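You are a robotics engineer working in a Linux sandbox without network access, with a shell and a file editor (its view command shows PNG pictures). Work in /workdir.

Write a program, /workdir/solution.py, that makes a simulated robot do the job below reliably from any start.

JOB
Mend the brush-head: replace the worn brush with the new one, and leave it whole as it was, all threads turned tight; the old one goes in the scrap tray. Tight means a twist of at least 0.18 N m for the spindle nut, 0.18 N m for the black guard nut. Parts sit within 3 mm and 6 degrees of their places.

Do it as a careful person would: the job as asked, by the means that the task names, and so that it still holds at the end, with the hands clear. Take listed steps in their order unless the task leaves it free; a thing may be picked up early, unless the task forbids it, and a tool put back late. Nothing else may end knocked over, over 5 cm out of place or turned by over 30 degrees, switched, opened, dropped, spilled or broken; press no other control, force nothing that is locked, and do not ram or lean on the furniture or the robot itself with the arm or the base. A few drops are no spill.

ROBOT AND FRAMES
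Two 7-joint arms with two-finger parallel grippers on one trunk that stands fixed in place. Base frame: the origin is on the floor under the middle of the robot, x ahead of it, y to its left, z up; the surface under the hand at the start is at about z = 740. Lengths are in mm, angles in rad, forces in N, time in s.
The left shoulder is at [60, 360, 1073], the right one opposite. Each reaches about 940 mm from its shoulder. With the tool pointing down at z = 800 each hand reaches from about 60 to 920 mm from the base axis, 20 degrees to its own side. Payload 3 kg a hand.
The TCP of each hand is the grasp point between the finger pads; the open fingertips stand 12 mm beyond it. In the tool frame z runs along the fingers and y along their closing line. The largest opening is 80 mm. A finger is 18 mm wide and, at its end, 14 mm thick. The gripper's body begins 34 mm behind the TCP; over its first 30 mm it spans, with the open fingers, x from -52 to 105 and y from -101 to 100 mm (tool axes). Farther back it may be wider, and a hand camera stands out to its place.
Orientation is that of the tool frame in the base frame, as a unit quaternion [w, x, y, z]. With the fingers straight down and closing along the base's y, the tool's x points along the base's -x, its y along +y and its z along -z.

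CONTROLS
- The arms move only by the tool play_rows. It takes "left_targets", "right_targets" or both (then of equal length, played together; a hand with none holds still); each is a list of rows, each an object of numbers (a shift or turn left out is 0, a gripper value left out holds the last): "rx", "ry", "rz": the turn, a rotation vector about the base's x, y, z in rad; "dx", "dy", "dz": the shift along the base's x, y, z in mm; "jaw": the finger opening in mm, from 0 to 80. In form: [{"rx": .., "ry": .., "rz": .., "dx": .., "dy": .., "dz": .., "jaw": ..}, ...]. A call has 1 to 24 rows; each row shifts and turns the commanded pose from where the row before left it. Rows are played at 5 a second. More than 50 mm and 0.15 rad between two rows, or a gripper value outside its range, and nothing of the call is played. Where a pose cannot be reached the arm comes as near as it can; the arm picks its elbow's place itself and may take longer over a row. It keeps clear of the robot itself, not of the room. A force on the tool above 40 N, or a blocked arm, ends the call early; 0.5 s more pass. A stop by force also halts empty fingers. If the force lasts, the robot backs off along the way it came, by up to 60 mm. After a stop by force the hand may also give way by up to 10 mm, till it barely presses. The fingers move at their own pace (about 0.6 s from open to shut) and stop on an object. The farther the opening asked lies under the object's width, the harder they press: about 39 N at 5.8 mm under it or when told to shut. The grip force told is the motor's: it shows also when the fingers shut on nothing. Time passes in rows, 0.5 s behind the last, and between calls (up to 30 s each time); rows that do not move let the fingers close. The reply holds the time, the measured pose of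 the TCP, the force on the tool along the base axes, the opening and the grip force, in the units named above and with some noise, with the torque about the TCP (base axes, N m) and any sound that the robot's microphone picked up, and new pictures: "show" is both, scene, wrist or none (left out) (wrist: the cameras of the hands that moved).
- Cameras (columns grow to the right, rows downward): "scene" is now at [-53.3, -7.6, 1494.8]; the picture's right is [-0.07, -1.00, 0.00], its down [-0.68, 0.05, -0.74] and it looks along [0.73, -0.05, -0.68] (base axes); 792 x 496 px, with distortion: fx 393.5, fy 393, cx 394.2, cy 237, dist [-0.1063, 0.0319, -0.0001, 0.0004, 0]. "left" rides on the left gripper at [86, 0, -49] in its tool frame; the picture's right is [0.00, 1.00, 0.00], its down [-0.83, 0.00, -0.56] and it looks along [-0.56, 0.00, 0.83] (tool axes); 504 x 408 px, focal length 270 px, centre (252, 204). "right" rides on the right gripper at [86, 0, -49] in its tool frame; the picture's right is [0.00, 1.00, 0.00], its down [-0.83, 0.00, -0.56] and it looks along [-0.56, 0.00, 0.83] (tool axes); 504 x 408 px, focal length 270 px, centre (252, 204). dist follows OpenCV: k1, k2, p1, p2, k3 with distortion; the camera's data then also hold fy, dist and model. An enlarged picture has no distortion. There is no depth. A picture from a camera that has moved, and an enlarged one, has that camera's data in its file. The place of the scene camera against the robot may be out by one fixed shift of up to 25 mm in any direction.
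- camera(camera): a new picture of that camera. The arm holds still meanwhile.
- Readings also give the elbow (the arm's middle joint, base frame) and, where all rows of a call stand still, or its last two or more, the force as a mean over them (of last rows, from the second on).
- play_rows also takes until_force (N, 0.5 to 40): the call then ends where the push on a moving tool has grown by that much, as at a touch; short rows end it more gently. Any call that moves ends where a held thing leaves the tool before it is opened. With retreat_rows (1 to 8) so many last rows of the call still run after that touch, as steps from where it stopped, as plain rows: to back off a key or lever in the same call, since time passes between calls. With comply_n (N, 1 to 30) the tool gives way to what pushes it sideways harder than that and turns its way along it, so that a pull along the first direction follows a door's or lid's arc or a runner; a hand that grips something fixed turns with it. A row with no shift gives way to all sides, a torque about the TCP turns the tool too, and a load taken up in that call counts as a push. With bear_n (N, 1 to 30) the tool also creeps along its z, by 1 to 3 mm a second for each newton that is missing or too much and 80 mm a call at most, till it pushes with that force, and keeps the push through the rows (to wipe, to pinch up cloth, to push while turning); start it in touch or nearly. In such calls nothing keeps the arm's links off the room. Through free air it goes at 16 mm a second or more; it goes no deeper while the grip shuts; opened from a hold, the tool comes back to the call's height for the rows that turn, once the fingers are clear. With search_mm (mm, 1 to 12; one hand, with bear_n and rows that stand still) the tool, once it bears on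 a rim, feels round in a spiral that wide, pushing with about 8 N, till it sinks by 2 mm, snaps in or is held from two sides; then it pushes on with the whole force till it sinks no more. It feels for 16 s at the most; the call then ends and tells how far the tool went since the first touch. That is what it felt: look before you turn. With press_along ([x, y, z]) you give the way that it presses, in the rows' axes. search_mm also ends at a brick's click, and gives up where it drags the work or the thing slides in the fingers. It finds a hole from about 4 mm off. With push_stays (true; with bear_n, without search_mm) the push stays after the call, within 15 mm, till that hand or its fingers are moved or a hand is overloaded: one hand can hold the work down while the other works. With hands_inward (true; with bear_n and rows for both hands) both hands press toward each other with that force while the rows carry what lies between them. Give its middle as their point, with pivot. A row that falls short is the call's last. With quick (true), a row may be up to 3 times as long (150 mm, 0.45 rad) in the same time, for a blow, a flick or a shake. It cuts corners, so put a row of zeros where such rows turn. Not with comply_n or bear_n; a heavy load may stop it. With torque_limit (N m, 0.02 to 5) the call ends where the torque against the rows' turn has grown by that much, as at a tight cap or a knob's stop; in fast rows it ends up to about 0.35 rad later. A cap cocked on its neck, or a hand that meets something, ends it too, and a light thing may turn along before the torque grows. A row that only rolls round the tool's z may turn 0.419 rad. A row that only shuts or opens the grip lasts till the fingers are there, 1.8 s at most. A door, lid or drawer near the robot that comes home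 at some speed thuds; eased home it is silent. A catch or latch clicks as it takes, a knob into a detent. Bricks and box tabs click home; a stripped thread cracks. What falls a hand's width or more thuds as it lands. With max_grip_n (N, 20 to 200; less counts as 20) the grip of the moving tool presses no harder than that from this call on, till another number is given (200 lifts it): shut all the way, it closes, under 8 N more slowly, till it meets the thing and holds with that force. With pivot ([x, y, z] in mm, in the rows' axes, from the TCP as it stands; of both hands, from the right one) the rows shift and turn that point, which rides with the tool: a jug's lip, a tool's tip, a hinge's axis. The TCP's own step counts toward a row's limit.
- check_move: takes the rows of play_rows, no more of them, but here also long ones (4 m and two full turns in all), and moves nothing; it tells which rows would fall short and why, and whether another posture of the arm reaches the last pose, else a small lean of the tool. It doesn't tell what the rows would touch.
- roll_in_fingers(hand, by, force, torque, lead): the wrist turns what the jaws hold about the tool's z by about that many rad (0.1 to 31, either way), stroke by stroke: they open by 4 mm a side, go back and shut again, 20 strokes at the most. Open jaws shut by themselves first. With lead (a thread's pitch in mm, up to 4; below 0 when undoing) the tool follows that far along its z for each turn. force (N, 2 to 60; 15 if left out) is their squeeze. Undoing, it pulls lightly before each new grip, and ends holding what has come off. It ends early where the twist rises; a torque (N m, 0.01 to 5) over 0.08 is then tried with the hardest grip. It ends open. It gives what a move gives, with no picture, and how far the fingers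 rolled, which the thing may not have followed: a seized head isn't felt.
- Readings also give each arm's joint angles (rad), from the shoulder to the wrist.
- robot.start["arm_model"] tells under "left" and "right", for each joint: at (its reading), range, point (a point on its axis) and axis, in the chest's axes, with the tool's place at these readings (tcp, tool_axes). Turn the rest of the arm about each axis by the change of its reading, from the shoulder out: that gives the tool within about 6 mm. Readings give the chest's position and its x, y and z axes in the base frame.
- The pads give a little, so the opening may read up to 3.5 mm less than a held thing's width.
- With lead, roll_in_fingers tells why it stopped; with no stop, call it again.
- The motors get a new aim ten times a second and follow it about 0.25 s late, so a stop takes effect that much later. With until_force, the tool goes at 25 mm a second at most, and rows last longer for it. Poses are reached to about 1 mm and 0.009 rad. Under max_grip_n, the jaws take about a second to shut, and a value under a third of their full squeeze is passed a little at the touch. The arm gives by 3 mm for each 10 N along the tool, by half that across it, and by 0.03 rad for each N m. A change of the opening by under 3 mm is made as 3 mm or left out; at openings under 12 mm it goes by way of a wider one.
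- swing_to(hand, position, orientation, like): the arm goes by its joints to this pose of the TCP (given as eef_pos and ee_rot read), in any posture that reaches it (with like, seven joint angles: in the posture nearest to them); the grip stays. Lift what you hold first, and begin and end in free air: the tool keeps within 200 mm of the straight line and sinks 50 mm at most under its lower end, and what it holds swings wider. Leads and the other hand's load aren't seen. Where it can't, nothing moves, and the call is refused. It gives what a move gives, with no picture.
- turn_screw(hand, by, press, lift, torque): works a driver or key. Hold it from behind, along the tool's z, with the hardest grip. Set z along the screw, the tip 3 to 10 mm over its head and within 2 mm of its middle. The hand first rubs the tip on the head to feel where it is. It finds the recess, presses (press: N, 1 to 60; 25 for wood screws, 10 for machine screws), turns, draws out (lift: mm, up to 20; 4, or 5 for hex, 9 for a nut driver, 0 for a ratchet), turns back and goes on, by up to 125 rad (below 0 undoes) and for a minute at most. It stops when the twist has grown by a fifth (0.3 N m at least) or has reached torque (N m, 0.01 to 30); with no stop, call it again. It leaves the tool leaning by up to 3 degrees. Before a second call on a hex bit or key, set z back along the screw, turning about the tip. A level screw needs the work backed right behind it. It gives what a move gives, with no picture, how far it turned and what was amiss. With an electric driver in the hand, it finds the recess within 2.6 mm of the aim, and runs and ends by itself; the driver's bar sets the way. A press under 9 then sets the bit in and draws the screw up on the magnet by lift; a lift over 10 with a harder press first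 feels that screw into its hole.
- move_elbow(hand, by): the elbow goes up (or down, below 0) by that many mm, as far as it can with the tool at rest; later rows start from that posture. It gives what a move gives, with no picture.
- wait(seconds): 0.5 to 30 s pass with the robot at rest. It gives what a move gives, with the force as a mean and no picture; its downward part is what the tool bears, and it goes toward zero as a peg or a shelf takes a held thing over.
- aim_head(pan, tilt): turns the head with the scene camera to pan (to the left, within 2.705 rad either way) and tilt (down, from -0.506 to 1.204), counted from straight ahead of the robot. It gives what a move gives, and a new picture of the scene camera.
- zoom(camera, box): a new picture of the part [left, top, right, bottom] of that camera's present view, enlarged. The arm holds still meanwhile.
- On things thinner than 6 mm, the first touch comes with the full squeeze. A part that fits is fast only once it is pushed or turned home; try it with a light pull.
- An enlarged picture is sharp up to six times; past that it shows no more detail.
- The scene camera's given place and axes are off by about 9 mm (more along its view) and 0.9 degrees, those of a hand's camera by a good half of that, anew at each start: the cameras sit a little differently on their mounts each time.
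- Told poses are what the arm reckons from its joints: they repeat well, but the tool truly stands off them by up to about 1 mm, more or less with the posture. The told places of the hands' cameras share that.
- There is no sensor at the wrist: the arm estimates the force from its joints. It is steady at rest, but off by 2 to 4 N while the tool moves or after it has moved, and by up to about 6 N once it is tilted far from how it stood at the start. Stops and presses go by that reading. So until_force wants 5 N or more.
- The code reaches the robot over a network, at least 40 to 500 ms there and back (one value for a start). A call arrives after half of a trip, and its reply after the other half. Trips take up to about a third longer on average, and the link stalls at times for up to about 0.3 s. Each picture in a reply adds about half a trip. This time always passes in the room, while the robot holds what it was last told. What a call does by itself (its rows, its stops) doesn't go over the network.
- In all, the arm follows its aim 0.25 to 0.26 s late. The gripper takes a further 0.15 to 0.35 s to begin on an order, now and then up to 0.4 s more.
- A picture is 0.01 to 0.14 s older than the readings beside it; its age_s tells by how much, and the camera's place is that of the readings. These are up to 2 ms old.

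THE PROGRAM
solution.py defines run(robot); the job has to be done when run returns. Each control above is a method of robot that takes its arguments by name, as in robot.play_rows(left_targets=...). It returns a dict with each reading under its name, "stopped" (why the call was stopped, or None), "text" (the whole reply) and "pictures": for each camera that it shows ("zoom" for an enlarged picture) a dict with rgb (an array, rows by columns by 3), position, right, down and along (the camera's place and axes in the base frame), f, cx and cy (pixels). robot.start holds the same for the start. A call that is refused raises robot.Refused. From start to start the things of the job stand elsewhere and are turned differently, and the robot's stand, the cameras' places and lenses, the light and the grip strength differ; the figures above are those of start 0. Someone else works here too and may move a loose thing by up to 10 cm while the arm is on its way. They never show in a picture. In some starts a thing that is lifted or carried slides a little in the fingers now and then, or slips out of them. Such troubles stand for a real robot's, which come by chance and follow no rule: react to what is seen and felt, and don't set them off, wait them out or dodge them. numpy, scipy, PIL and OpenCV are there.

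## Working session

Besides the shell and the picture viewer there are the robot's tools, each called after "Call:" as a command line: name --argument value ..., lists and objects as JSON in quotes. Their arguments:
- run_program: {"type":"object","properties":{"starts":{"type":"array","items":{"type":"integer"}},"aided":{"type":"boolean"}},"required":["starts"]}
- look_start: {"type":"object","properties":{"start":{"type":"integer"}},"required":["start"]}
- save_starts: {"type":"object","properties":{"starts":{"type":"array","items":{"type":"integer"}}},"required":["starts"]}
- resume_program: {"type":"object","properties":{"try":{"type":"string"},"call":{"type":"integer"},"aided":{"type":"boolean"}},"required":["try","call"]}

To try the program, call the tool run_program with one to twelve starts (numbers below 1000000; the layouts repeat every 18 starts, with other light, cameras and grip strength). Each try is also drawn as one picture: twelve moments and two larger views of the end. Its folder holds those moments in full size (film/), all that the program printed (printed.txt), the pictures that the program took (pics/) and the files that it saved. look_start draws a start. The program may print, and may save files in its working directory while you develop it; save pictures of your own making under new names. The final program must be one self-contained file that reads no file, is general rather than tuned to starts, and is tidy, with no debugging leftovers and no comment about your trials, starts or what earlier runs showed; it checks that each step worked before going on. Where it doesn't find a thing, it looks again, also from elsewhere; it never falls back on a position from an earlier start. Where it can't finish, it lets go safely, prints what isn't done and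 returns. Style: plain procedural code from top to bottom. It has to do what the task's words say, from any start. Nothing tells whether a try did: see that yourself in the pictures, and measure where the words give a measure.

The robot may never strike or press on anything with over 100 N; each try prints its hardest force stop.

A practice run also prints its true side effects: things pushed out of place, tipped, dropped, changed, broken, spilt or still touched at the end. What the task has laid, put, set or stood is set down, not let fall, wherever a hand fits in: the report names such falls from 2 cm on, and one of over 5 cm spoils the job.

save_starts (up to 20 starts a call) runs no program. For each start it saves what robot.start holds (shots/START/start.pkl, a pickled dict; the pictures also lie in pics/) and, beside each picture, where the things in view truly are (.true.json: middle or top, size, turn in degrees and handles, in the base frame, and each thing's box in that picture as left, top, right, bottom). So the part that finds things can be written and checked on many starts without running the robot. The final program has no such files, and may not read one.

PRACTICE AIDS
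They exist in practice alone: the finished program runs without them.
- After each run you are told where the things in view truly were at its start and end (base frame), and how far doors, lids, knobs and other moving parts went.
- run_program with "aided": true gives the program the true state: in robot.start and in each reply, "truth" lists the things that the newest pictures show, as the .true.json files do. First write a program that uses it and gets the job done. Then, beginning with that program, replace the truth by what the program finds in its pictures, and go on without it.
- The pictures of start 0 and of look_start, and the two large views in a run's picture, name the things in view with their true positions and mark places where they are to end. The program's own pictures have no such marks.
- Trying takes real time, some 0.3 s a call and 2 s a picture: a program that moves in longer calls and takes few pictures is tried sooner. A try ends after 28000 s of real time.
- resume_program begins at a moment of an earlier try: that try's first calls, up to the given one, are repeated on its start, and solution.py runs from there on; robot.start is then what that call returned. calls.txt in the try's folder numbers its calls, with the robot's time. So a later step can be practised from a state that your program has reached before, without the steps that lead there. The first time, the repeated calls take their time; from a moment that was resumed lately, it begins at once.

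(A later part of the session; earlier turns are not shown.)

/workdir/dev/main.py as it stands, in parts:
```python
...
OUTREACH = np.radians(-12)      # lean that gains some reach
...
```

Call:
run_program --starts '[100,101,102,103,104,105,106,107,108,109,110,111]' --aided true

```text
start 100: the program ran to its end; ended at 1231 s after 591 calls; force stops 1, the hardest at 40 N; side effects: none; picture: runs/016_start100/film.png
truly, at the start (base frame, mm): new brush middle [742.0, 249.0, 766.0], turned -85.0 degrees; green brush middle [684.0, 65.0, 840.0], turned -83.0 degrees; steel flange middle [684.0, 65.0, 859.0], turned -83.0 degrees; brush guard middle [684.0, 65.0, 891.0], turned -83.0 degrees; spindle nut middle [684.0, 65.0, 872.0], turned -83.0 degrees; black guard nut middle [675.0, 143.0, 897.0], turned -83.0 degrees; black guard nut middle [693.0, -12.0, 897.0], turned -83.0 degrees; worn brush middle [684.0, 65.0, 800.0], turned -83.0 degrees; scrap tray top [792.0, -204.0, 756.0], turned -83.0 degrees; scrap tray middle [792.0, -204.0, 764.0], turned -83.0 degrees; polisher gearbox middle [684.0, 65.0, 826.0], turned -83.0 degrees; polisher kit board middle [689.0, 66.0, 751.0], turned -83.0 degrees
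truly, at the end (base frame, mm): new brush middle [685.0, 69.0, 800.0], turned -150.0 degrees; green brush middle [685.0, 68.0, 840.0], turned -83.0 degrees; steel flange middle [685.0, 68.0, 859.0], turned -170.0 degrees; brush guard middle [685.0, 69.0, 891.0], turned -83.0 degrees; spindle nut middle [685.0, 68.0, 872.0], turned 59.0 degrees; black guard nut middle [675.0, 146.0, 897.0], turned -69.0 degrees; black guard nut middle [694.0, -9.0, 897.0], turned -114.0 degrees; worn brush middle [783.0, -199.0, 770.0], turned -101.0 degrees; scrap tray top [792.0, -201.0, 756.0], turned -83.0 degrees
Setback: the right nut has shifted in the fingers.
The brush-head is mended.

start 101: the program ran to its end; ended at 418 s after 173 calls; force stops 6, the hardest at 61 N; side effects: ph head was pushed out of place; ph guard is still touched; ph nut1 is still touched; picture: runs/016_start101/film.png
truly, at the start (base frame, mm): new brush middle [758.0, 248.0, 766.0], turned -128.0 degrees; green brush middle [783.0, 45.0, 840.0], turned -78.0 degrees; steel flange middle [783.0, 45.0, 859.0], turned -78.0 degrees; brush guard middle [783.0, 45.0, 891.0], turned -78.0 degrees; spindle nut middle [783.0, 45.0, 872.0], turned -78.0 degrees; black guard nut middle [766.0, 121.0, 897.0], turned -78.0 degrees; black guard nut middle [799.0, -31.0, 897.0], turned -78.0 degrees; worn brush middle [783.0, 45.0, 800.0], turned -78.0 degrees; scrap tray top [916.0, -212.0, 756.0], turned -78.0 degrees
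truly, at the end (base frame, mm): new brush middle [758.0, 246.0, 766.0], turned -128.0 degrees; green brush middle [607.0, -53.0, 837.0], turned -88.0 degrees; steel flange middle [605.0, -54.0, 856.0], turned -88.0 degrees; brush guard middle [602.0, -53.0, 888.0], turned -88.0 degrees; black guard nut middle [556.0, 125.0, 747.0], turned 35.0 degrees; black guard nut middle [605.0, -132.0, 896.0], turned -10.0 degrees; worn brush middle [610.0, -53.0, 797.0], turned -88.0 degrees; polisher gearbox middle [608.0, -53.0, 822.0], turned -88.0 degrees; polisher kit board middle [787.0, 43.0, 751.0], turned -78.0 degrees
Setback: the right hand was held up: stopped in row 4 (right hand): the force on the tool passed its limit at 56 N (the readings are from after the stop); the commanded pose is now the measured one.
Setback: the right hand was held up: stopped in row 3 (right hand): the force on the tool passed its limit at 61 N (the readings are from after the stop); the commanded pose is now the measured one.
Setback: the right hand was held up: stopped in row 4 (right hand): the force on the tool passed its limit at 55 N (the readings are from after the stop); the commanded pose is now the measured one.
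Setback: the right hand was held up: stopped in row 4 (right hand): the force on the tool passed its limit at 53 N (the readings are from after the stop); the commanded pose is now the measured one.
Gave up because the right hand was held up: stopped in row 4 (right hand): the force on the tool passed its limit at 53 N (the readings are from after the stop); the commanded pose is now the measured one. Not done: take off the right nut; take off the guard; take off the spindle nut; take off the flange; take off the green brush; take off the spacer; put the worn brush in the scrap tray; fit the new brush; fit the spacer; fit the green brush; fit the flange; fit the spindle nut; fit the guard; fit the right nut; fit the left nut.
The hands are not clear: the right hand was held up: stopped in row 4 (right hand): the force on the tool passed its limit at 51 N (the readings are from after the stop); the commanded pose is now the measured one.

start 102: the program ran to its end; ended at 950 s after 390 calls; force stops 0; side effects: none; picture: runs/016_start102/film.png
truly, at the start (base frame, mm): new brush middle [667.0, 386.0, 766.0], turned -147.0 degrees; green brush middle [704.0, 89.0, 840.0], turned -78.0 degrees; steel flange middle [704.0, 89.0, 859.0], turned -78.0 degrees; brush guard middle [704.0, 89.0, 891.0], turned -78.0 degrees; spindle nut middle [704.0, 89.0, 872.0], turned -78.0 degrees; black guard nut middle [689.0, 165.0, 897.0], turned -78.0 degrees; black guard nut middle [720.0, 12.0, 897.0], turned -78.0 degrees; worn brush middle [704.0, 89.0, 800.0], turned -78.0 degrees; scrap tray top [835.0, -170.0, 756.0], turned -78.0 degrees; scrap tray middle [835.0, -170.0, 764.0], turned -78.0 degrees; polisher gearbox middle [704.0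, 89.0, 826.0], turned -78.0 degrees; brush-head leaflet middle [910.0, 376.0, 873.0], turned -78.0 degrees
truly, at the end (base frame, mm): new brush middle [667.0, 386.0, 766.0], turned -147.0 degrees; blue spacer middle [609.0, -35.0, 758.0], turned -78.0 degrees; green brush middle [602.0, 66.0, 766.0], turned -78.0 degrees; steel flange middle [508.0, -2.0, 745.0], turned -168.0 degrees; brush guard middle [430.0, 29.0, 747.0], turned -78.0 degrees; spindle nut middle [493.0, 93.0, 747.0], turned 34.0 degrees; black guard nut middle [478.0, 170.0, 747.0], turned 35.0 degrees; black guard nut middle [521.0, -89.0, 747.0], turned -173.0 degrees; worn brush middle [704.0, 87.0, 800.0], turned -79.0 degrees; scrap tray top [835.0, -171.0, 756.0], turned -78.0 degrees
Setback: the right nut slipped out of the fingers.
Setback: the worn brush slipped out of the fingers.
Setback: the worn brush was not found.
Setback: the worn brush was not found.
Setback: the worn brush was not found.
Gave up because the worn brush was not found. Not done: put the worn brush in the scrap tray; fit the new brush; fit the spacer; fit the green brush; fit the flange; fit the spindle nut; fit the guard; fit the right nut; fit the left nut.

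start 103: the program ran to its end; ended at 1007 s after 529 calls; force stops 0; side effects: none; picture: runs/016_start103/film.png
truly, at the start (base frame, mm): new brush middle [715.0, 243.0, 766.0], turned 99.0 degrees; green brush middle [720.0, 75.0, 840.0], turned -83.0 degrees; steel flange middle [720.0, 75.0, 859.0], turned -83.0 degrees; brush guard middle [720.0, 75.0, 891.0], turned -83.0 degrees; spindle nut middle [720.0, 75.0, 872.0], turned -83.0 degrees; black guard nut middle [711.0, 152.0, 897.0], turned -83.0 degrees; black guard nut middle [729.0, -3.0, 897.0], turned -83.0 degrees; worn brush middle [720.0, 75.0, 800.0], turned -83.0 degrees; scrap tray top [827.0, -195.0, 756.0], turned -83.0 degrees; polisher gearbox middle [720.0, 75.0, 826.0], turned -83.0 degrees
truly, at the end (base frame, mm): new brush middle [722.0, 74.0, 800.0], turned 40.0 degrees; green brush middle [722.0, 75.0, 840.0], turned -84.0 degrees; steel flange middle [722.0, 75.0, 859.0], turned -173.0 degrees; brush guard middle [722.0, 74.0, 891.0], turned -83.0 degrees; black guard nut middle [712.0, 152.0, 897.0], turned 73.0 degrees; black guard nut middle [730.0, -3.0, 897.0], turned -111.0 degrees; worn brush middle [823.0, -190.0, 770.0], turned -105.0 degrees; scrap tray top [828.0, -194.0, 756.0], turned -83.0 degrees
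The brush-head is mended.

start 104: the program ran to its end; ended at 710 s after 357 calls; force stops 1, the hardest at 40 N; side effects: none; picture: runs/016_start104/film.png
truly, at the start (base frame, mm): new brush middle [726.0, 122.0, 766.0], turned -169.0 degrees; green brush middle [652.0, -47.0, 840.0], turned -93.0 degrees; steel flange middle [652.0, -47.0, 859.0], turned -93.0 degrees; brush guard middle [652.0, -47.0, 891.0], turned -93.0 degrees; spindle nut middle [652.0, -47.0, 872.0], turned -93.0 degrees; black guard nut middle [656.0, 31.0, 897.0], turned -93.0 degrees; black guard nut middle [648.0, -125.0, 897.0], turned -93.0 degrees; worn brush middle [652.0, -47.0, 800.0], turned -93.0 degrees; scrap tray top [712.0, -330.0, 756.0], turned -93.0 degrees; scrap tray middle [712.0, -330.0, 764.0], turned -93.0 degrees; polisher gearbox middle [652.0, -47.0, 826.0], turned -93.0 degrees; polisher kit board middle [657.0, -47.0, 751.0], turned -93.0 degrees
truly, at the end (base frame, mm): new brush middle [726.0, 122.0, 766.0], turned -169.0 degrees; blue spacer middle [530.0, -140.0, 758.0], turned -103.0 degrees; green brush middle [548.0, -42.0, 766.0], turned -93.0 degrees; steel flange middle [440.0, -80.0, 745.0], turned -3.0 degrees; brush guard middle [372.0, -34.0, 747.0], turned -93.0 degrees; spindle nut middle [451.0, 14.0, 747.0], turned 155.0 degrees; black guard nut middle [455.0, 94.0, 747.0], turned 20.0 degrees; black guard nut middle [431.0, -170.0, 747.0], turned 64.0 degrees; worn brush middle [651.0, -47.0, 800.0], turned -82.0 degrees; scrap tray top [712.0, -330.0, 756.0], turned -93.0 degrees
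Setback: the worn brush slipped out of the fingers.
Setback: the worn brush was not found.
Setback: the worn brush was not found.
Setback: the worn brush was not found.
Gave up because the worn brush was not found. Not done: put the worn brush in the scrap tray; fit the new brush; fit the spacer; fit the green brush; fit the flange; fit the spindle nut; fit the guard; fit the right nut; fit the left nut.

start 105: the program ran to its end; ended at 1203 s after 507 calls; force stops 0; side effects: none; picture: runs/016_start105/film.png
truly, at the start (base frame, mm): new brush middle [820.0, 252.0, 766.0], turned 123.0 degrees; green brush middle [710.0, 29.0, 840.0], turned -97.0 degrees; steel flange middle [710.0, 29.0, 859.0], turned -97.0 degrees; brush guard middle [710.0, 29.0, 891.0], turned -97.0 degrees; spindle nut middle [710.0, 29.0, 872.0], turned -97.0 degrees; black guard nut middle [720.0, 107.0, 897.0], turned -97.0 degrees; black guard nut middle [700.0, -48.0, 897.0], turned -97.0 degrees; worn brush middle [710.0, 29.0, 800.0], turned -97.0 degrees; scrap tray top [750.0, -258.0, 756.0], turned -97.0 degrees; scrap tray middle [750.0, -258.0, 764.0], turned -97.0 degrees; polisher gearbox middle [710.0, 29.0, 826.0], turned -97.0 degrees; polisher kit board middle [715.0, 29.0, 751.0], turned -97.0 degrees
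truly, at the end (base frame, mm): new brush middle [711.0, 30.0, 800.0], turned 103.0 degrees; green brush middle [711.0, 29.0, 840.0], turned -97.0 degrees; steel flange middle [711.0, 30.0, 859.0], turned 175.0 degrees; brush guard middle [711.0, 29.0, 891.0], turned -97.0 degrees; spindle nut middle [711.0, 30.0, 872.0], turned 58.0 degrees; black guard nut middle [720.0, 107.0, 897.0], turned -61.0 degrees; black guard nut middle [701.0, -47.0, 897.0], turned -23.0 degrees; worn brush middle [745.0, -253.0, 770.0], turned -109.0 degrees; scrap tray top [751.0, -257.0, 756.0], turned -97.0 degrees
The brush-head is mended.

start 106: the program ran to its end; ended at 1085 s after 509 calls; force stops 0; side effects: none; picture: runs/016_start106/film.png
truly, at the start (base frame, mm): new brush middle [755.0, 279.0, 766.0], turned -123.0 degrees; green brush middle [706.0, -27.0, 840.0], turned -96.0 degrees; steel flange middle [706.0, -27.0, 859.0], turned -96.0 degrees; brush guard middle [706.0, -27.0, 891.0], turned -96.0 degrees; spindle nut middle [706.0, -27.0, 872.0], turned -96.0 degrees; black guard nut middle [714.0, 51.0, 897.0], turned -96.0 degrees; black guard nut middle [698.0, -105.0, 897.0], turned -96.0 degrees; worn brush middle [706.0, -27.0, 800.0], turned -96.0 degrees; scrap tray top [752.0, -313.0, 756.0], turned -96.0 degrees; scrap tray middle [752.0, -313.0, 764.0], turned -96.0 degrees
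truly, at the end (base frame, mm): new brush middle [708.0, -28.0, 800.0], turned -144.0 degrees; green brush middle [708.0, -29.0, 840.0], turned -95.0 degrees; steel flange middle [708.0, -28.0, 859.0], turned -5.0 degrees; brush guard middle [709.0, -30.0, 891.0], turned -96.0 degrees; spindle nut middle [708.0, -29.0, 872.0], turned -86.0 degrees; black guard nut middle [716.0, 49.0, 897.0], turned 60.0 degrees; black guard nut middle [700.0, -106.0, 897.0], turned -36.0 degrees; worn brush middle [749.0, -310.0, 770.0], turned -114.0 degrees; scrap tray top [754.0, -314.0, 756.0], turned -96.0 degrees
The brush-head is mended.

start 107: the program ran to its end; ended at 282 s after 143 calls; force stops 0; side effects: none; picture: runs/016_start107/film.png
truly, at the start (base frame, mm): new brush middle [731.0, 111.0, 766.0], turned 128.0 degrees; green brush middle [651.0, -61.0, 840.0], turned -97.0 degrees; steel flange middle [651.0, -61.0, 859.0], turned -97.0 degrees; brush guard middle [651.0, -61.0, 891.0], turned -97.0 degrees; black guard nut middle [662.0, 16.0, 897.0], turned -97.0 degrees; black guard nut middle [641.0, -138.0, 897.0], turned -97.0 degrees; worn brush middle [651.0, -61.0, 800.0], turned -97.0 degrees; scrap tray top [690.0, -348.0, 756.0], turned -97.0 degrees; scrap tray middle [690.0, -348.0, 764.0], turned -97.0 degrees; brush-head leaflet middle [947.0, 144.0, 873.0], turned -98.0 degrees; polisher gearbox middle [651.0, -61.0, 826.0], turned -97.0 degrees; polisher kit board middle [656.0, -62.0, 751.0], turned -97.0 degrees
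truly, at the end (base frame, mm): new brush middle [731.0, 111.0, 766.0], turned 128.0 degrees; green brush middle [652.0, -61.0, 840.0], turned -97.0 degrees; steel flange middle [652.0, -61.0, 859.0], turned -97.0 degrees; brush guard middle [559.0, -49.0, 759.0], turned -97.0 degrees; spindle nut middle [652.0, -61.0, 872.0], turned -97.0 degrees; black guard nut middle [464.0, 94.0, 747.0], turned 15.0 degrees; black guard nut middle [421.0, -167.0, 747.0], turned 151.0 degrees; worn brush middle [652.0, -61.0, 800.0], turned -97.0 degrees; scrap tray top [690.0, -348.0, 756.0], turned -97.0 degrees; scrap tray middle [690.0, -348.0, 764.0], turned -97.0 degrees
Setback: the guard slipped out of the fingers.
Setback: the guard lies where no hand can get at it.
Setback: the guard lies where no hand can get at it.
Setback: the guard lies where no hand can get at it.
Gave up because the guard lies where no hand can get at it. Not done: take off the guard; take off the spindle nut; take off the flange; take off the green brush; take off the spacer; put the worn brush in the scrap tray; fit the new brush; fit the spacer; fit the green brush; fit the flange; fit the spindle nut; fit the guard; fit the right nut; fit the left nut.

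start 108: the program ran to its end; ended at 1004 s after 514 calls; force stops 0; side effects: none; picture: runs/016_start108/film.png
truly, at the start (base frame, mm): new brush middle [684.0, 192.0, 766.0], turned 155.0 degrees; green brush middle [659.0, -37.0, 840.0], turned -93.0 degrees; steel flange middle [659.0, -37.0, 859.0], turned -93.0 degrees; brush guard middle [659.0, -37.0, 891.0], turned -93.0 degrees; spindle nut middle [659.0, -37.0, 872.0], turned -93.0 degrees; black guard nut middle [663.0, 41.0, 897.0], turned -93.0 degrees; black guard nut middle [654.0, -114.0, 897.0], turned -93.0 degrees; worn brush middle [659.0, -37.0, 800.0], turned -93.0 degrees; scrap tray top [718.0, -320.0, 756.0], turned -93.0 degrees; scrap tray middle [718.0, -320.0, 764.0], turned -93.0 degrees; polisher gearbox middle [659.0, -37.0, 826.0], turned -93.0 degrees; polisher kit board middle [664.0, -37.0, 751.0], turned -93.0 degrees
truly, at the end (base frame, mm): new brush middle [659.0, -37.0, 800.0], turned 145.0 degrees; green brush middle [659.0, -37.0, 840.0], turned -93.0 degrees; steel flange middle [659.0, -37.0, 859.0], turned -4.0 degrees; brush guard middle [659.0, -37.0, 891.0], turned -93.0 degrees; spindle nut middle [659.0, -37.0, 872.0], turned -20.0 degrees; black guard nut middle [663.0, 41.0, 897.0], turned 60.0 degrees; black guard nut middle [655.0, -115.0, 897.0], turned -121.0 degrees; worn brush middle [710.0, -314.0, 770.0], turned -114.0 degrees; scrap tray top [718.0, -320.0, 756.0], turned -93.0 degrees
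Setback: the fingers shut to 0.0 mm, which is not the spacer.
The brush-head is mended.

start 109: the program ran to its end; ended at 1121 s after 507 calls; force stops 0; side effects: none; picture: runs/016_start109/film.png
truly, at the start (base frame, mm): new brush middle [756.0, 250.0, 766.0], turned -7.0 degrees; green brush middle [762.0, 11.0, 840.0], turned -76.0 degrees; steel flange middle [762.0, 11.0, 859.0], turned -76.0 degrees; brush guard middle [762.0, 11.0, 891.0], turned -76.0 degrees; spindle nut middle [762.0, 11.0, 872.0], turned -76.0 degrees; black guard nut middle [743.0, 87.0, 897.0], turned -76.0 degrees; black guard nut middle [780.0, -65.0, 897.0], turned -76.0 degrees; worn brush middle [762.0, 11.0, 800.0], turned -76.0 degrees; scrap tray top [901.0, -243.0, 756.0], turned -76.0 degrees; polisher gearbox middle [762.0, 11.0, 826.0], turned -76.0 degrees; polisher kit board middle [767.0, 12.0, 751.0], turned -76.0 degrees; brush-head leaflet middle [964.0, 307.0, 873.0], turned -77.0 degrees
truly, at the end (base frame, mm): new brush middle [763.0, 12.0, 800.0], turned -7.0 degrees; green brush middle [764.0, 12.0, 840.0], turned -76.0 degrees; steel flange middle [764.0, 12.0, 859.0], turned -167.0 degrees; brush guard middle [763.0, 13.0, 891.0], turned -76.0 degrees; black guard nut middle [745.0, 88.0, 897.0], turned -111.0 degrees; black guard nut middle [782.0, -63.0, 897.0], turned -113.0 degrees; worn brush middle [896.0, -238.0, 770.0], turned -110.0 degrees; scrap tray top [902.0, -242.0, 756.0], turned -76.0 degrees
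The brush-head is mended.

start 110: the program ran to its end; ended at 1295 s after 618 calls; force stops 0; side effects: none; picture: runs/016_start110/film.png
truly, at the start (base frame, mm): new brush middle [630.0, 285.0, 766.0], turned 67.0 degrees; green brush middle [626.0, 10.0, 840.0], turned -89.0 degrees; steel flange middle [626.0, 10.0, 859.0], turned -89.0 degrees; brush guard middle [626.0, 10.0, 891.0], turned -89.0 degrees; black guard nut middle [624.0, 88.0, 897.0], turned -89.0 degrees; black guard nut middle [628.0, -68.0, 897.0], turned -89.0 degrees; worn brush middle [626.0, 10.0, 800.0], turned -89.0 degrees; scrap tray top [708.0, -268.0, 756.0], turned -89.0 degrees; scrap tray middle [708.0, -268.0, 764.0], turned -89.0 degrees; brush-head leaflet middle [884.0, 262.0, 873.0], turned -89.0 degrees; polisher gearbox middle [626.0, 10.0, 826.0], turned -89.0 degrees; polisher kit board middle [631.0, 10.0, 751.0], turned -89.0 degrees
truly, at the end (base frame, mm): new brush middle [625.0, 11.0, 800.0], turned 64.0 degrees; green brush middle [625.0, 11.0, 840.0], turned -85.0 degrees; steel flange middle [625.0, 11.0, 859.0], turned -152.0 degrees; brush guard middle [625.0, 11.0, 891.0], turned -88.0 degrees; black guard nut middle [623.0, 89.0, 897.0], turned 59.0 degrees; black guard nut middle [627.0, -67.0, 897.0], turned -107.0 degrees; worn brush middle [701.0, -264.0, 770.0], turned -109.0 degrees; scrap tray top [707.0, -267.0, 756.0], turned -89.0 degrees
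Setback: the guard slipped out of the fingers.
Setback: the flange slipped out of the fingers.
Setback: the flange slipped out of the fingers.
Setback: the flange slipped out of the fingers.
Setback: the spacer slipped out of the fingers.
Setback: the spindle nut slipped out of the fingers.
The brush-head is mended.

start 111: the program ran to its end; ended at 1110 s after 578 calls; force stops 0; side effects: none; picture: runs/016_start111/film.png
truly, at the start (base frame, mm): new brush middle [728.0, 309.0, 766.0], turned -54.0 degrees; green brush middle [721.0, 73.0, 840.0], turned -77.0 degrees; steel flange middle [721.0, 73.0, 859.0], turned -77.0 degrees; brush guard middle [721.0, 73.0, 891.0], turned -77.0 degrees; spindle nut middle [721.0, 73.0, 872.0], turned -77.0 degrees; black guard nut middle [703.0, 149.0, 897.0], turned -77.0 degrees; black guard nut middle [739.0, -3.0, 897.0], turned -77.0 degrees; worn brush middle [721.0, 73.0, 800.0], turned -77.0 degrees; scrap tray top [859.0, -182.0, 756.0], turned -77.0 degrees; polisher gearbox middle [721.0, 73.0, 826.0], turned -77.0 degrees
truly, at the end (base frame, mm): new brush middle [722.0, 75.0, 800.0], turned -54.0 degrees; green brush middle [722.0, 74.0, 840.0], turned -77.0 degrees; steel flange middle [722.0, 74.0, 859.0], turned -165.0 degrees; brush guard middle [721.0, 74.0, 891.0], turned -76.0 degrees; spindle nut middle [722.0, 74.0, 872.0], turned 44.0 degrees; black guard nut middle [704.0, 150.0, 897.0], turned 70.0 degrees; black guard nut middle [740.0, -2.0, 897.0], turned -37.0 degrees; worn brush middle [852.0, -179.0, 770.0], turned -105.0 degrees; scrap tray top [859.0, -182.0, 756.0], turned -77.0 degrees
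Setback: the new brush slipped out of the fingers.
Setback: the new brush slipped out of the fingers.
Setback: the right nut has shifted in the fingers.
The brush-head is mended.
```

```bash
cd /workdir
grep -v picture runs/016_start101/log.txt | sed -n '/take_off right nut/,$p' | awk '{print}' > /tmp/a.txt; n=$(grep -n 'passed its limit' /tmp/a.txt | head -1 | cut -d: -f1); head -14 /tmp/a.txt | cut -c1-260; echo ...; sed -n "$((n-12)),$((n+8))p" /tmp/a.txt | cut -c1-330
```

```text
# [173|84] ===== take_off right nut
[177.4|85] l n=18  at [-488.14 -234.87  360.42] e=[-0.8  0.4 -0.2] yaw=0 lean=0 eR=[ 0. -2. -4.] F=[-0.6  0.   0.3] Tz=0.13 w=38.4 g=0.1 q=[-0.36 -0.46  0.07  2.46  0.04  1.14 -0.31]  
[181.4|86] r n=14  at [ 78.03  -0.4  210.48] e=[-0.39 -0.12  0.48] yaw=12 lean=-12 eR=[-1.  4.  3.] F=[-0.2 -0.1  0.3] Tz=-0.15 w=80.0 g=0.1 q=[ 0.33  0.88  0.17  1.1  -0.2   0.97  0.3 ]  
# [181|87] refresh right [ 0.23 -0.25  0.   -0.26] [0.5 0.5 0.3]
[184.9|88] r n=7  at [ 77.4    0.98 210.58] e=[0.81 0.48 0.58] yaw=-36 lean=-12 eR=[3. 2. 3.] F=[ 2.   0.8 -1. ] Tz=-0.16 w=34.1 g=0.1 q=[ 0.48  0.99 -0.04  0.87 -0.16  1.18  1.14]  
[186.1|89] r n=1  at [ 78.27  -0.22 190.28] e=[-0.16 -0.31 -0.33] yaw=-36 lean=-12 eR=[3. 2. 3.] F=[1.1 0.8 0.8] Tz=-0.34 w=34.1 g=0.1 q=[ 0.48  1.   -0.04  0.92 -0.16  1.13  1.14]  
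[188.9|90] r n=10 {'until_force': 6} at [ 78.29  -0.13 164.98] e=[-0.06 -0.31 -0.63] yaw=-36 lean=-12 eR=[3. 2. 3.] F=[ 0.6 -0.3  2. ] Tz=-0.03 w=34.1 g=0.1 q=[ 0.48  1.02 -0.04  0.93 -0.16  1.09  1.15]  
[190.3|91] r n=1 {'max_grip_n': 40} at [ 78.    -0.06 165.08] e=[-0.06 -0.01 -0.53] yaw=-36 lean=-12 eR=[5. 2. 3.] F=[0.3 0.1 2.2] Tz=-0.09 w=27.1 g=36.2 q=[ 0.48  1.02 -0.04  0.93 -0.16  1.09  1.15]  
# [190|91] gripped right nut 27.1 [-0.06 -0.01 -0.53] T[556. 125. 747.]y35t0 T[799. -32. 897.]y-78t0
[194.4|92] r n=16  at [ 79.2    0.3  165.58] e=[ 0.54 -1.11 -0.36] yaw=84 lean=-12 eR=[1. 5. 7.] F=[ 0.  -0.6  1.9] Tz=-0.07 w=26.9 g=36.9 q=[ 0.14  1.09  0.47  0.91 -0.25  1.12 -1.02]  
[196.2|93] r n=1  at [ 79.1    0.32 164.68] e=[ 0.54 -1.01 -1.26] yaw=84 lean=-12 eR=[1. 5. 7.] F=[0.5 1.1 1.1] Tz=-0.03 w=34.0 g=0.1 q=[ 0.14  1.09  0.47  0.91 -0.25  1.12 -1.01]  
[200.6|94] r n=18  at [ 77.     0.05 166.38] e=[-0.16  0.99  0.44] yaw=-36 lean=-12 eR=[3. 2. 1.] F=[ 1.7 -0.7  0.1] Tz=-0.17 w=34.0 g=0.0 q=[ 0.49  1.03 -0.07  0.93 -0.14  1.1   1.15]  
[202.1|95] r n=1 {'max_grip_n': 40} at [ 77.37  -0.13 165.88] e=[-0.26  0.59 -0.06] yaw=-36 lean=-12 eR=[1. 3. 0.] F=[ 1.4 -0.2  0. ] Tz=-0.35 w=26.4 g=36.8 q=[ 0.49  1.03 -0.07  0.92 -0.14  1.1   1.14]  
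[206.3|96] r n=16  at [ 78.94   0.55 166.38] e=[ 0.74 -0.81  0.11] yaw=84 lean=-12 eR=[-4.  3.  7.] F=[ 3.  -3.9 -0.1] Tz=-0.2 w=25.9 g=36.9 q=[ 0.13  1.09  0.49  0.91 -0.27  1.12 -1.01]  
...
[361.8|148] r n=18  at [ 84.44  -0.51 168.68] e=[ 0.84 -6.41 -1.59] yaw=-36 lean=-12 eR=[-9.  7. -1.] F=[4.  1.5 1.9] Tz=-0.19 w=34.6 g=0.7 q=[ 0.53  1.03 -0.15  0.93 -0.06  1.11  1.11]  
[363.1|149] r n=1 {'max_grip_n': 40} at [ 82.93   0.53 169.08] e=[ 1.54 -4.71 -1.19] yaw=-36 lean=-12 eR=[-9.  7. -1.] F=[7.5 4.3 1. ] Tz=-0.14 w=26.3 g=36.9 q=[ 0.53  1.03 -0.15  0.91 -0.06  1.11  1.11]  
[367.2|150] r n=16  at [ 76.5   -0.87 169.08] e=[-1.16  1.29 -1.53] yaw=84 lean=-12 eR=[  3. -13.   5.] F=[ 3.1 13.7  1.5] Tz=-0.32 w=25.3 g=37.2 q=[ 0.18  1.04  0.38  0.96 -0.16  1.07 -1.04]  
[369.6|151] r n=1  at [ 76.35  -0.12 168.68] e=[-0.46  1.59 -1.93] yaw=84 lean=-12 eR=[  3. -13.   6.] F=[ 0.9 -0.3 -0.2] Tz=-0.22 w=34.3 g=0.1 q=[ 0.18  1.04  0.38  0.94 -0.17  1.08 -1.04]  
[374.1|152] r n=18  at [ 85.62  -0.25 170.48] e=[ 1.34 -7.51 -0.13] yaw=-36 lean=-12 eR=[-5.  4. -2.] F=[ 0.6 -0.3  0.9] Tz=-0.2 w=34.3 g=0.1 q=[ 0.53  1.02 -0.15  0.94 -0.06  1.1   1.11]  
[375.5|153] r n=1 {'max_grip_n': 40} at [ 83.15   1.09 170.08] e=[ 2.14 -4.81 -0.53] yaw=-36 lean=-12 eR=[-7. -2. -0.] F=[7.5 5.9 0. ] Tz=-0.38 w=25.3 g=37.3 q=[ 0.53  1.03 -0.15  0.92 -0.06  1.1   1.11]  
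[379.5|154] r n=16  at [ 76.63  -1.21 170.68] e=[-1.46  1.09 -0.26] yaw=84 lean=-12 eR=[ 9. -8. 11.] F=[ 1.4 16.   1.1] Tz=-0.32 w=25.2 g=37.1 q=[ 0.18  1.04  0.39  0.95 -0.16  1.08 -1.05]  
[380.6|155] r n=1  at [ 77.1   -0.9  170.68] e=[-1.06  0.69 -4.76] yaw=84 lean=-12 eR=[10. -6.  9.] F=[ 1.8 15.2 -3.9] Tz=-0.49 w=25.2 g=36.8 q=[ 0.18  1.04  0.39  0.95 -0.16  1.09 -1.05]  
# [381|155] pull 0.0 [ 1.8 15.2 -3.9]
[381.6|156] r n=1  at [ 77.22  -0.82 170.58] e=[-0.96  0.59 -0.36] yaw=84 lean=-12 eR=[10. -9. 10.] F=[ 2.9 15.6  2. ] Tz=-0.48 w=25.2 g=37.5 q=[ 0.18  1.04  0.39  0.95 -0.16  1.08 -1.05]  
[384.6|157] r n=1  at [ 75.98   0.06 170.48] e=[-0.36  1.99 -0.46] yaw=84 lean=-12 eR=[ 9. -8. 11.] F=[ 1.6  0.1 -0.2] Tz=-0.07 w=34.2 g=0.0 q=[ 0.18  1.05  0.38  0.94 -0.16  1.09 -1.04]  
[389.1|158] r n=18  at [ 87.68  -0.17 180.08] e=[ 1.84 -9.51  9.14] yaw=-36 lean=-12 eR=[-4.  1.  0.] F=[-2.5 -1.5 15.4] Tz=-0.12 w=33.5 g=0.0 q=[ 0.53  1.   -0.15  0.94 -0.06  1.11  1.1 ]  
[390.4|159] r n=1  at [ 79.38  -0.77 164.18] e=[-0.46 -1.51 -6.76] yaw=-36 lean=-12 eR=[-1. 10. -2.] F=[ 2.8 -1.4  0.8] Tz=-0.15 w=34.2 g=0.0 q=[ 0.53  1.04 -0.15  0.92 -0.06  1.1   1.11] stopped in row 1 (right hand): the force on the tool passed its limit at 54 N (the readings are from after the 
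[391.9|160] r n=1 {'max_grip_n': 40} at [ 79.79  -0.75 164.08] e=[ 0.1 -0.4 -0.1] yaw=-36 lean=-11 eR=[-0.  0.  2.] F=[ 0.9 -0.6  0. ] Tz=-0.14 w=25.4 g=36.8 q=[ 0.53  1.04 -0.15  0.92 -0.06  1.1   1.11]  
[395.9|161] r n=16  at [ 77.93  -0.36 165.98] e=[-0.36 -0.01 -5.29] yaw=84 lean=-11 eR=[-6. -2. -1.] F=[ 1.6 -1.3 -9.7] Tz=-0.1 w=25.4 g=36.5 q=[ 0.19  1.05  0.37  0.93 -0.17  1.1  -1.03]  
[397.0|162] r n=1  at [ 76.4   -0.85 168.48] e=[-1.16  1.39 -7.29] yaw=84 lean=-11 eR=[-8. -6. -1.] F=[  0.9   3.7 -16.7] Tz=-0.15 w=25.4 g=37.2 q=[ 0.2   1.05  0.37  0.93 -0.17  1.1  -1.03]  
# [397|162] pull 2.5 [  0.9   3.7 -16.7]
# [397|162] free after 5.666922319001467
[398.6|163] r n=3  at [ 78.19  -0.11 207.98] e=[-0.06 -0.21 -2.02] yaw=84 lean=-11 eR=[-5. -7.  4.] F=[  2.1   1.3 -16.8] Tz=-0.22 w=25.5 g=36.5 q=[ 0.2   1.01  0.37  0.89 -0.16  1.17 -1.03]  
[401.5|164] r n=7  at [ 135.28 -215.52  211.28] e=[-0.45 -0.38  1.28] yaw=102 lean=-12 eR=[ 4. 17. -3.] F=[ -0.2   0.3 -13. ] Tz=-0.14 w=25.5 g=37.2 q=[-0.22  0.3   0.59  2.08  0.07  0.79 -1.47]  
[403.1|165] r n=6  at [ 135.82 -211.03  159.58] e=[  4.05   0.02 123.97] yaw=102 lean=-12 eR=[ 16. -32.  -1.] F=[ 1.3  3.1 -2.2] Tz=-0.27 w=25.6 g=37.4 q=[-0.19  0.39  0.56  2.12  0.01  0.62 -1.46] stopped in row 4 (right hand): the force on the tool passed its limit at 56 N (the readings are from after the 
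```

```bash
cd /workdir; for s in 102 104 107 110 111; do echo == $s; grep -v picture runs/016_start$s/log.txt | sed 's/ e=.*lean=/ lean=/; s/eR=.*w=/w=/; s/ q=\[[^]]*\]//' | grep -B2 -A0 'SETBACK.*slipped' | cut -c1-270; done
```

```text
== 102
[288.8|129] l n=3  at [ 77.98   0.07 210.62] lean=0 w=26.8 g=42.1  
[291.5|130] l n=10  at [ 135.05 -214.51  209.82] lean=0 w=0.0 g=32.6 stopped in row 7 (left hand): the held thing left the tool; the commanded pose is now the measured one ['heard: thud']
# [292|130] SETBACK the right nut slipped out of the fingers
--
# [588|252] gripped worn brush 29.1 [-0.9  -0.05 -1.15] T[704.  88. 800.]y-78t0
[590.7|253] r n=11  at [  0.73  -0.66 155.75] lean=45 w=0.0 g=31.7 stopped in row 7 (right hand): the held thing left the tool; the commanded pose is now the measured one 
# [591|253] SETBACK the worn brush slipped out of the fingers
== 104
# [450|231] gripped worn brush 29.0 [0.37 0.15 0.45] T[652. -46. 800.]y-93t0
[452.2|232] r n=11  at [ -0.15  -0.04 142.75] lean=45 w=11.7 g=0.1 stopped in row 6 (right hand): the held thing left the tool; the commanded pose is now the measured one 
# [452|232] SETBACK the worn brush slipped out of the fingers
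== 107
[271.6|137] r n=5  at [  0.17   0.73 210.23] lean=0 w=47.9 g=34.0  
[273.1|138] r n=7  at [   0.8  -142.76  209.23] lean=0 w=8.4 g=0.1 stopped in row 4 (right hand): the held thing left the tool; the commanded pose is now the measured one ['heard: thud']
# [273|138] SETBACK the guard slipped out of the fingers
== 110
[289.2|142] l n=5  at [ -0.42   0.74 209.64] lean=0 w=47.8 g=30.9  
[291.5|143] l n=7  at [  -0.41 -280.46  210.74] lean=0 w=25.8 g=0.0 stopped in row 7 (left hand): the held thing left the tool; the commanded pose is now the measured one ['heard: thud']
# [292|143] SETBACK the guard slipped out of the fingers
--
[450.2|216] l n=7  at [ -0.8   -0.09 208.84] lean=0 w=27.0 g=31.5  
[452.3|217] l n=8  at [  45.32 -209.72  210.84] lean=0 w=0.0 g=24.2 stopped in row 6 (left hand): the held thing left the tool; the commanded pose is now the measured one ['heard: thud']
# [452|217] SETBACK the flange slipped out of the fingers
--
# [480|231] in hand flange 0.64 [ 0.76 -0.13  0.  ] 27.2 T[456. -26. 746.]y-117t0 [455.7 -25.3 756.5]
[483.5|232] l n=14  at [  29.65 -171.78  193.14] lean=0 w=0.0 g=25.0 stopped in row 8 (left hand): the held thing left the tool; the commanded pose is now the measured one ['heard: thud']
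# [484|232] SETBACK the flange slipped out of the fingers
--
# [514|247] in hand flange 0.64 [ 0.85 -0.11  0.  ] 26.8 T[456. -26. 746.]y-126t0 [456.3 -25.1 756.7]
[518.0|248] l n=14  at [  46.51 -210.16  210.54] lean=0 w=0.0 g=24.1 stopped in row 14 (left hand): the held thing left the tool; the commanded pose is now the measured one ['heard: thud']
# [518|248] SETBACK the flange slipped out of the fingers
--
[601.9|287] l n=10  at [ -0.8    0.42 209.34] lean=45 w=27.0 g=31.0  
[603.7|288] l n=4  at [  99.82 -117.96  209.94] lean=45 w=5.0 g=0.1 stopped in row 4 (left hand): the held thing left the tool; the commanded pose is now the measured one ['heard: thud']
# [604|288] SETBACK the spacer slipped out of the fingers
--
# [840|405] in hand spindle nut 0.63 [-1.93 -0.33  0.  ] 29.2 T[419.  55. 747.]y24t1 [420.2  55.5 755.6]
[841.5|406] l n=14  at [ -51.48 -204.77   95.74] lean=0 w=0.0 g=23.4 stopped in row 4 (left hand): the held thing left the tool; the commanded pose is now the measured one 
# [842|406] SETBACK the spindle nut slipped out of the fingers
== 111
# [507|254] in hand new brush 0.71 [ 0.26 -0.47  0.  ] 28.3 T[728. 309. 766.]y-54t0 [727.9 308.6 784.9]
[508.6|255] l n=14  at [-228.1    59.66  151.7 ] lean=45 w=0.0 g=25.7 stopped in row 5 (left hand): the held thing left the tool; the commanded pose is now the measured one 
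# [509|255] SETBACK the new brush slipped out of the fingers
--
# [532|269] in hand new brush 0.7 [-0.21 -0.4   0.  ] 27.9 T[726. 309. 766.]y-50t0 [726.7 308.  785.1]
[534.1|270] l n=14  at [-228.18   58.45  163.5 ] lean=45 w=0.0 g=26.7 stopped in row 6 (left hand): the held thing left the tool; the commanded pose is now the measured one 
# [534|270] SETBACK the new brush slipped out of the fingers
```

```bash
cd /workdir; for s in 102 107 110 111 108 100; do echo == $s; grep '^#' runs/016_start$s/log.txt | grep -A3 'SETBACK.*\(slipped\|shut\)' | grep -v worn | cut -c1-220; done; grep -h -B3 'SETBACK.*shifted' runs/016*/log.txt | grep 'in hand' | cut -c1-200;  grep -h 'passed its limit' runs/016_start10[04]/log.txt | cut -c1-300
```

```text
== 102
# [292|130] SETBACK the right nut slipped out of the fingers
# [293|131] fetch left right nut 20.0 -78.0
# [296|133] pick right nut 0.11 [35.39  7.58  0.  ] [ 134.93 -178.32  209.82] 0.0 T[478. 170. 747.]y35t0 T[519.  57. 747.]y-43t0 [557.19 -81.62 950.6 ]
# [306|136] survey right nut [(0.64, array([  -6.09, -188.21,   14.  ])), (0.62, array([  -1.59, -183.55,   26.  ]))] T[478. 170. 747.]y35t0 T[519.  57. 747.]y-43t0
--
== 107
# [273|138] SETBACK the guard slipped out of the fingers
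# [273|138] fetch right guard 20.0 83.0
# [275|140] pick guard 0.19 [ 86.02 -38.26   0.  ] [ 27.76 -52.57 202.23] -135.3 T[559. -49. 759.]y-97t0 [596.12 -82.46 942.2 ]
# [277|142] survey guard [(0.68, array([ -0.98, -86.68,   6.  ])), (0.67, array([  0.32, -94.18,  18.  ]))] T[559. -49. 759.]y-97t0
== 110
# [292|143] SETBACK the guard slipped out of the fingers
# [292|143] fetch left guard 20.0 -89.0
# [293|145] pick guard 0.24 [21.37 44.6   0.  ] [ -44.44 -257.94  203.74] -168.5 T[341.   3. 747.]y-88t0 [367.27  48.   945.7 ]
# [301|148] survey guard [(0.49, array([   1.67, -284.35,    6.  ])), (0.48, array([   5.66, -275.95,   18.  ]))] T[341.   3. 747.]y-88t0
--
# [452|217] SETBACK the flange slipped out of the fingers
# [454|218] fetch left flange 20.0 -88.0
# [456|220] pick flange 0.09 [ 59.82 -35.23   0.  ] [  82.16 -150.88  205.84] 0.0 T[455. -25. 745.]y-117t0 [478.02 -76.43 947.8 ]
# [464|223] survey flange [(0.51, array([  31.96, -171.72,   11.  ])), (0.45, array([  34.79, -167.58,   23.  ]))] T[455. -25. 745.]y-117t0
--
# [484|232] SETBACK the flange slipped out of the fingers
# [486|234] fetch left flange 20.0 -88.0
# [489|236] pick flange 0.15 [51.71 32.72  0.  ] [  -1.65 -119.21  188.14] 0.0 T[456. -25. 745.]y-125t0 [507.41   8.22 930.1 ]
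# [496|239] survey flange [(0.63, array([  32.61, -171.54,   11.  ])), (0.55, array([  32.25, -175.94,   23.  ]))] T[456. -25. 745.]y-125t0
--
# [518|248] SETBACK the flange slipped out of the fingers
# [520|249] fetch left flange 20.0 -88.0
# [521|251] pick flange 0.09 [ 48.05 -34.82   0.  ] [  82.62 -163.07  205.54] 0.0 T[418. -41. 745.]y-63t0 [465.85 -77.22 947.5 ]
# [530|254] survey flange [(0.53, array([  47.2 , -208.95,   11.  ])), (0.5, array([  49.62, -203.25,   23.  ]))] T[418. -41. 745.]y-63t0
--
# [604|288] SETBACK the spacer slipped out of the fingers
# [604|288] fetch left spacer 20.0 -178.0
# [605|290] pick spacer 0.08 [12.72  3.25  0.  ] [  96.91 -105.15  205.44] 0.0 T[515. -93. 758.]y-127t0 [523.82 -89.75 947.4 ]
# [615|293] survey spacer [(0.76, array([ 105.59, -107.79,   12.  ])), (0.75, array([ 102.32, -114.74,   24.  ]))] T[515. -93. 758.]y-127t0
--
# [842|406] SETBACK the spindle nut slipped out of the fingers
# [845|408] fetch left spindle nut 20.0 -88.0
# [848|411] pick spindle nut 0.1 [-8.95 38.94  0.  ] [ -90.64 -212.65   96.24] 0.0 T[419.  56. 747.]y24t0 [411.55  94.14 838.2 ]
# [852|413] survey spindle nut [(0.63, array([ -53.66, -206.03,   14.  ])), (0.6, array([ -55.56, -200.3 ,   26.  ]))] T[419.  56. 747.]y24t0
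== 111
# [509|255] SETBACK the new brush slipped out of the fingers
# [511|257] fetch left new brush 20.0 -157.0
# [513|260] pick new brush 0.06 [-33.66  53.8    0.  ] [-288.15   39.14  147.2 ] 0.0 T[727. 308. 766.]y-50t0 [693.84 362.2  887.8 ]
# [519|262] survey new brush [(0.51, array([-226.5 ,   68.61,   28.  ])), (0.66, array([-227.02,   58.53,   40.  ]))] T[727. 308. 766.]y-50t0
--
# [534|270] SETBACK the new brush slipped out of the fingers
# [537|272] fetch left new brush 20.0 -157.0
# [538|274] pick new brush 0.06 [29.41  4.7   0.  ] [-226.06   88.15  159.  ] 0.0 T[727. 307. 766.]y-48t0 [755.71 312.9  899.6 ]
# [543|276] survey new brush [(0.51, array([-226.16,   68.63,   28.  ])), (0.64, array([-226.67,   58.6 ,   40.  ]))] T[727. 307. 766.]y-48t0
== 108
# [512|263] SETBACK the fingers shut to 0.0 mm, which is not the spacer
# [514|264] fetch right spacer 7.6 167.0
# [516|267] pick spacer 0.2 [ 57.27 -59.08   0.  ] [156.04 -59.3   24.  ] 0.0 T[ 591. -197.  758.]y-104t0 [ 592.68 -187.65  764.46]
# [522|269] survey spacer [(0.7, array([169.86, -50.45,  12.  ])), (0.69, array([164.38, -59.94,  24.  ]))] T[ 591. -197.  758.]y-104t0
== 100
# [938|448] in hand right nut 0.44 [-5.03  0.43  0.  ] 25.2 T[465. 169. 747.]y-105t0 T[694.  -8. 941.]y-16t0 [694.9  -8.5 951.7]
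# [840|440] in hand right nut 0.37 [-8.89  0.18  0.  ] 25.2 T[492. 151. 747.]y36t0 T[739.  -3. 939.]y81t0 [740.   -3.  950.7]
[345.6|164] r n=12 {'until_force': 6} at [ 135.29 -214.41   13.48] e=[ 0.62 -0.22  7.48] yaw=96 lean=0 eR=[ 4. -1. -2.] F=[-1.1 -2.4  2.3] Tz=-0.06 w=25.5 g=33.1 q=[-0.14  0.66  0.59  2.27 -0.88  0.46 -0.5 ] stopped in row 10 (right hand): the force on the tool passed its limit at 40 N (the readings
[396.2|202] r n=12 {'until_force': 6} at [  43.92 -210.37   16.55] e=[-0.32  1.1   8.55] yaw=87 lean=0 eR=[ 3. -0.  3.] F=[ 2.1  0.5 -0.4] Tz=0.05 w=26.9 g=39.6 q=[-1.69 -0.63  2.47  2.36  1.01  0.45 -1.6 ] stopped in row 10 (right hand): the force on the tool passed its limit at 40 N (the readings 
```

```bash
cd /workdir; cat > dev/stat.py <<'E'
import re,glob,sys,numpy as np
np.set_printoptions(suppress=True,precision=1,linewidth=220)
for f in sorted(glob.glob(f'runs/{sys.argv[1]}_*/log.txt')):
    L=[l for l in open(f) if l.startswith('#')]
    cal=[re.search(r'\] ([\d.]+) ([\d.]+)( T|\s*$)',l).group(1) for l in L if ' CAL ' in l]
    d=[];prev=None
    for l in L:
        m=re.search(r'in hand (\D+) ([\d.-]+) \[([^\]]*)\]',l)
        if m:
            v=np.array(m.group(3).split(),float)
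            if prev and prev[0]==m.group(1): d.append(f"{m.group(1)[:3]}{np.linalg.norm(v-prev[1]):.1f}")
            prev=(m.group(1),v)
        elif 'set down' in l or 'SETBACK' in l or '=====' in l: prev=None
    ins=[re.search(r'insert (\w{3})\D+ ([\d.]+) (\d+)',l).groups() for l in L if ' insert ' in l]
    print(f.split('/')[1],'cal',cal,'shift',' '.join(d),'| ins',' '.join(':'.join(i) for i in ins if i[1:]!=('0','6')))
    tw=[];cur=[]
    for l in L:
        if 'stop after' in l: cur=[]
        if ' twist ' in l: cur.append(l.split()[3])
        if 'tight after' in l: tw.append(f"{float(l.split()[4]):.2f}:"+','.join(cur[-5:]))
    print('     free',[round(float(l.split()[4]),2) for l in L if 'free after' in l],'tight',' '.join(tw),'stops',sum('stop after' in l for l in L))
E
python dev/stat.py 016
```

```text
016_start100 cal ['0.36', '0.67'] shift new0.0 spa0.1 gre0.1 fla0.1 spi0.2 gua0.1 rig3.7 rig0.4 lef0.3 | ins rig:0:9 rig:1.4:6 rig:1.4:9 rig:1.4:6 rig:1.4:9 rig:1.4:6 rig:1.4:9 rig:1.4:6
     free [10.5, 6.75, 6.75] tight 6.05:0.28,0.22,0.33,0.34,0.38 6.07:0.35,0.29,0.33,0.5 6.05:0.42,0.13,0.34,0.4,0.35 stops 3
016_start101 cal ['0.6', '0.69'] shift  | ins 
     free [6.75, 5.67] tight  stops 0
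016_start102 cal ['0.51', '1.24'] shift  | ins 
     free [6.75, 6.75, 6.75] tight  stops 0
016_start103 cal ['0.55', '0.56'] shift new0.1 spa0.3 gre0.1 fla0.0 spi0.1 gua0.3 rig0.2 lef0.2 | ins 
     free [6.75, 6.75, 6.75] tight 6.04:0.3,0.36,0.48 6.04:0.36,0.25,0.39,0.35,0.51 6.05:0.48,0.5,0.44 stops 3
016_start104 cal ['0.51', '0.63'] shift  | ins 
     free [6.75, 6.75, 6.0] tight  stops 0
016_start105 cal ['0.44', '0.7'] shift new0.1 spa0.1 gre0.3 fla0.2 spi0.4 gua0.0 rig0.2 lef0.2 | ins gre:0:9
     free [6.75, 6.0, 6.75] tight 6.06:0.56,0.53,0.6 6.04:0.23,0.28,0.26,0.4,0.39 6.03:0.42,0.34,0.48 stops 3
016_start106 cal ['0.71', '0.91'] shift new0.2 spa0.1 gre0.2 fla0.2 spi0.5 gua0.1 rig0.2 lef0.2 | ins spi:0:9
     free [6.75, 6.0, 6.0] tight 6.18:0.07,0.14,0.28,0.32,0.54 6.70:0.38,0.28,0.23,0.38,0.54 6.18:0.3,0.36,0.37,0.41 stops 4
016_start107 cal ['0.47', '0.57'] shift  | ins 
     free [6.75, 6.0] tight  stops 0
016_start108 cal ['0.56', '0.41'] shift new0.1 spa0.1 gre0.4 fla0.0 spi0.5 gua0.3 rig0.3 lef0.0 | ins 
     free [6.75, 6.75, 6.0] tight 6.06:0.48,0.65,0.61 6.07:0.72,0.66,0.58 6.30:0.26,0.22,0.41,0.42 stops 3
016_start109 cal ['0.72', '0.51'] shift new0.2 spa0.1 gre0.1 fla0.3 spi0.5 gua1.0 rig0.2 lef0.5 | ins 
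     free [6.75, 6.75, 6.75] tight 6.32:0.64,0.53,0.45 6.05:0.42,0.42,0.34 6.04:0.49,0.38,0.56 stops 3
016_start110 cal ['0.55', '0.43'] shift new0.2 spa0.0 gre0.1 fla0.2 spi0.5 gua0.2 rig0.1 lef0.4 | ins new:0:9
     free [6.75, 6.75, 6.75] tight 6.16:0.45,0.47,0.59 6.01:0.48,0.24,0.22,0.43,0.74 6.05:0.76,0.7,0.74 stops 5
016_start111 cal ['0.6', '0.39'] shift new0.1 spa0.3 gre0.1 fla0.4 spi0.5 gua0.2 rig5.8 rig0.1 lef0.2 | ins new:0:9 spi:0:9
     free [6.75, 6.75, 6.75] tight 6.08:0.31,0.27,0.32,0.39,0.68 6.08:0.39,0.38,0.33 6.05:0.45,0.56,0.48 stops 6
```

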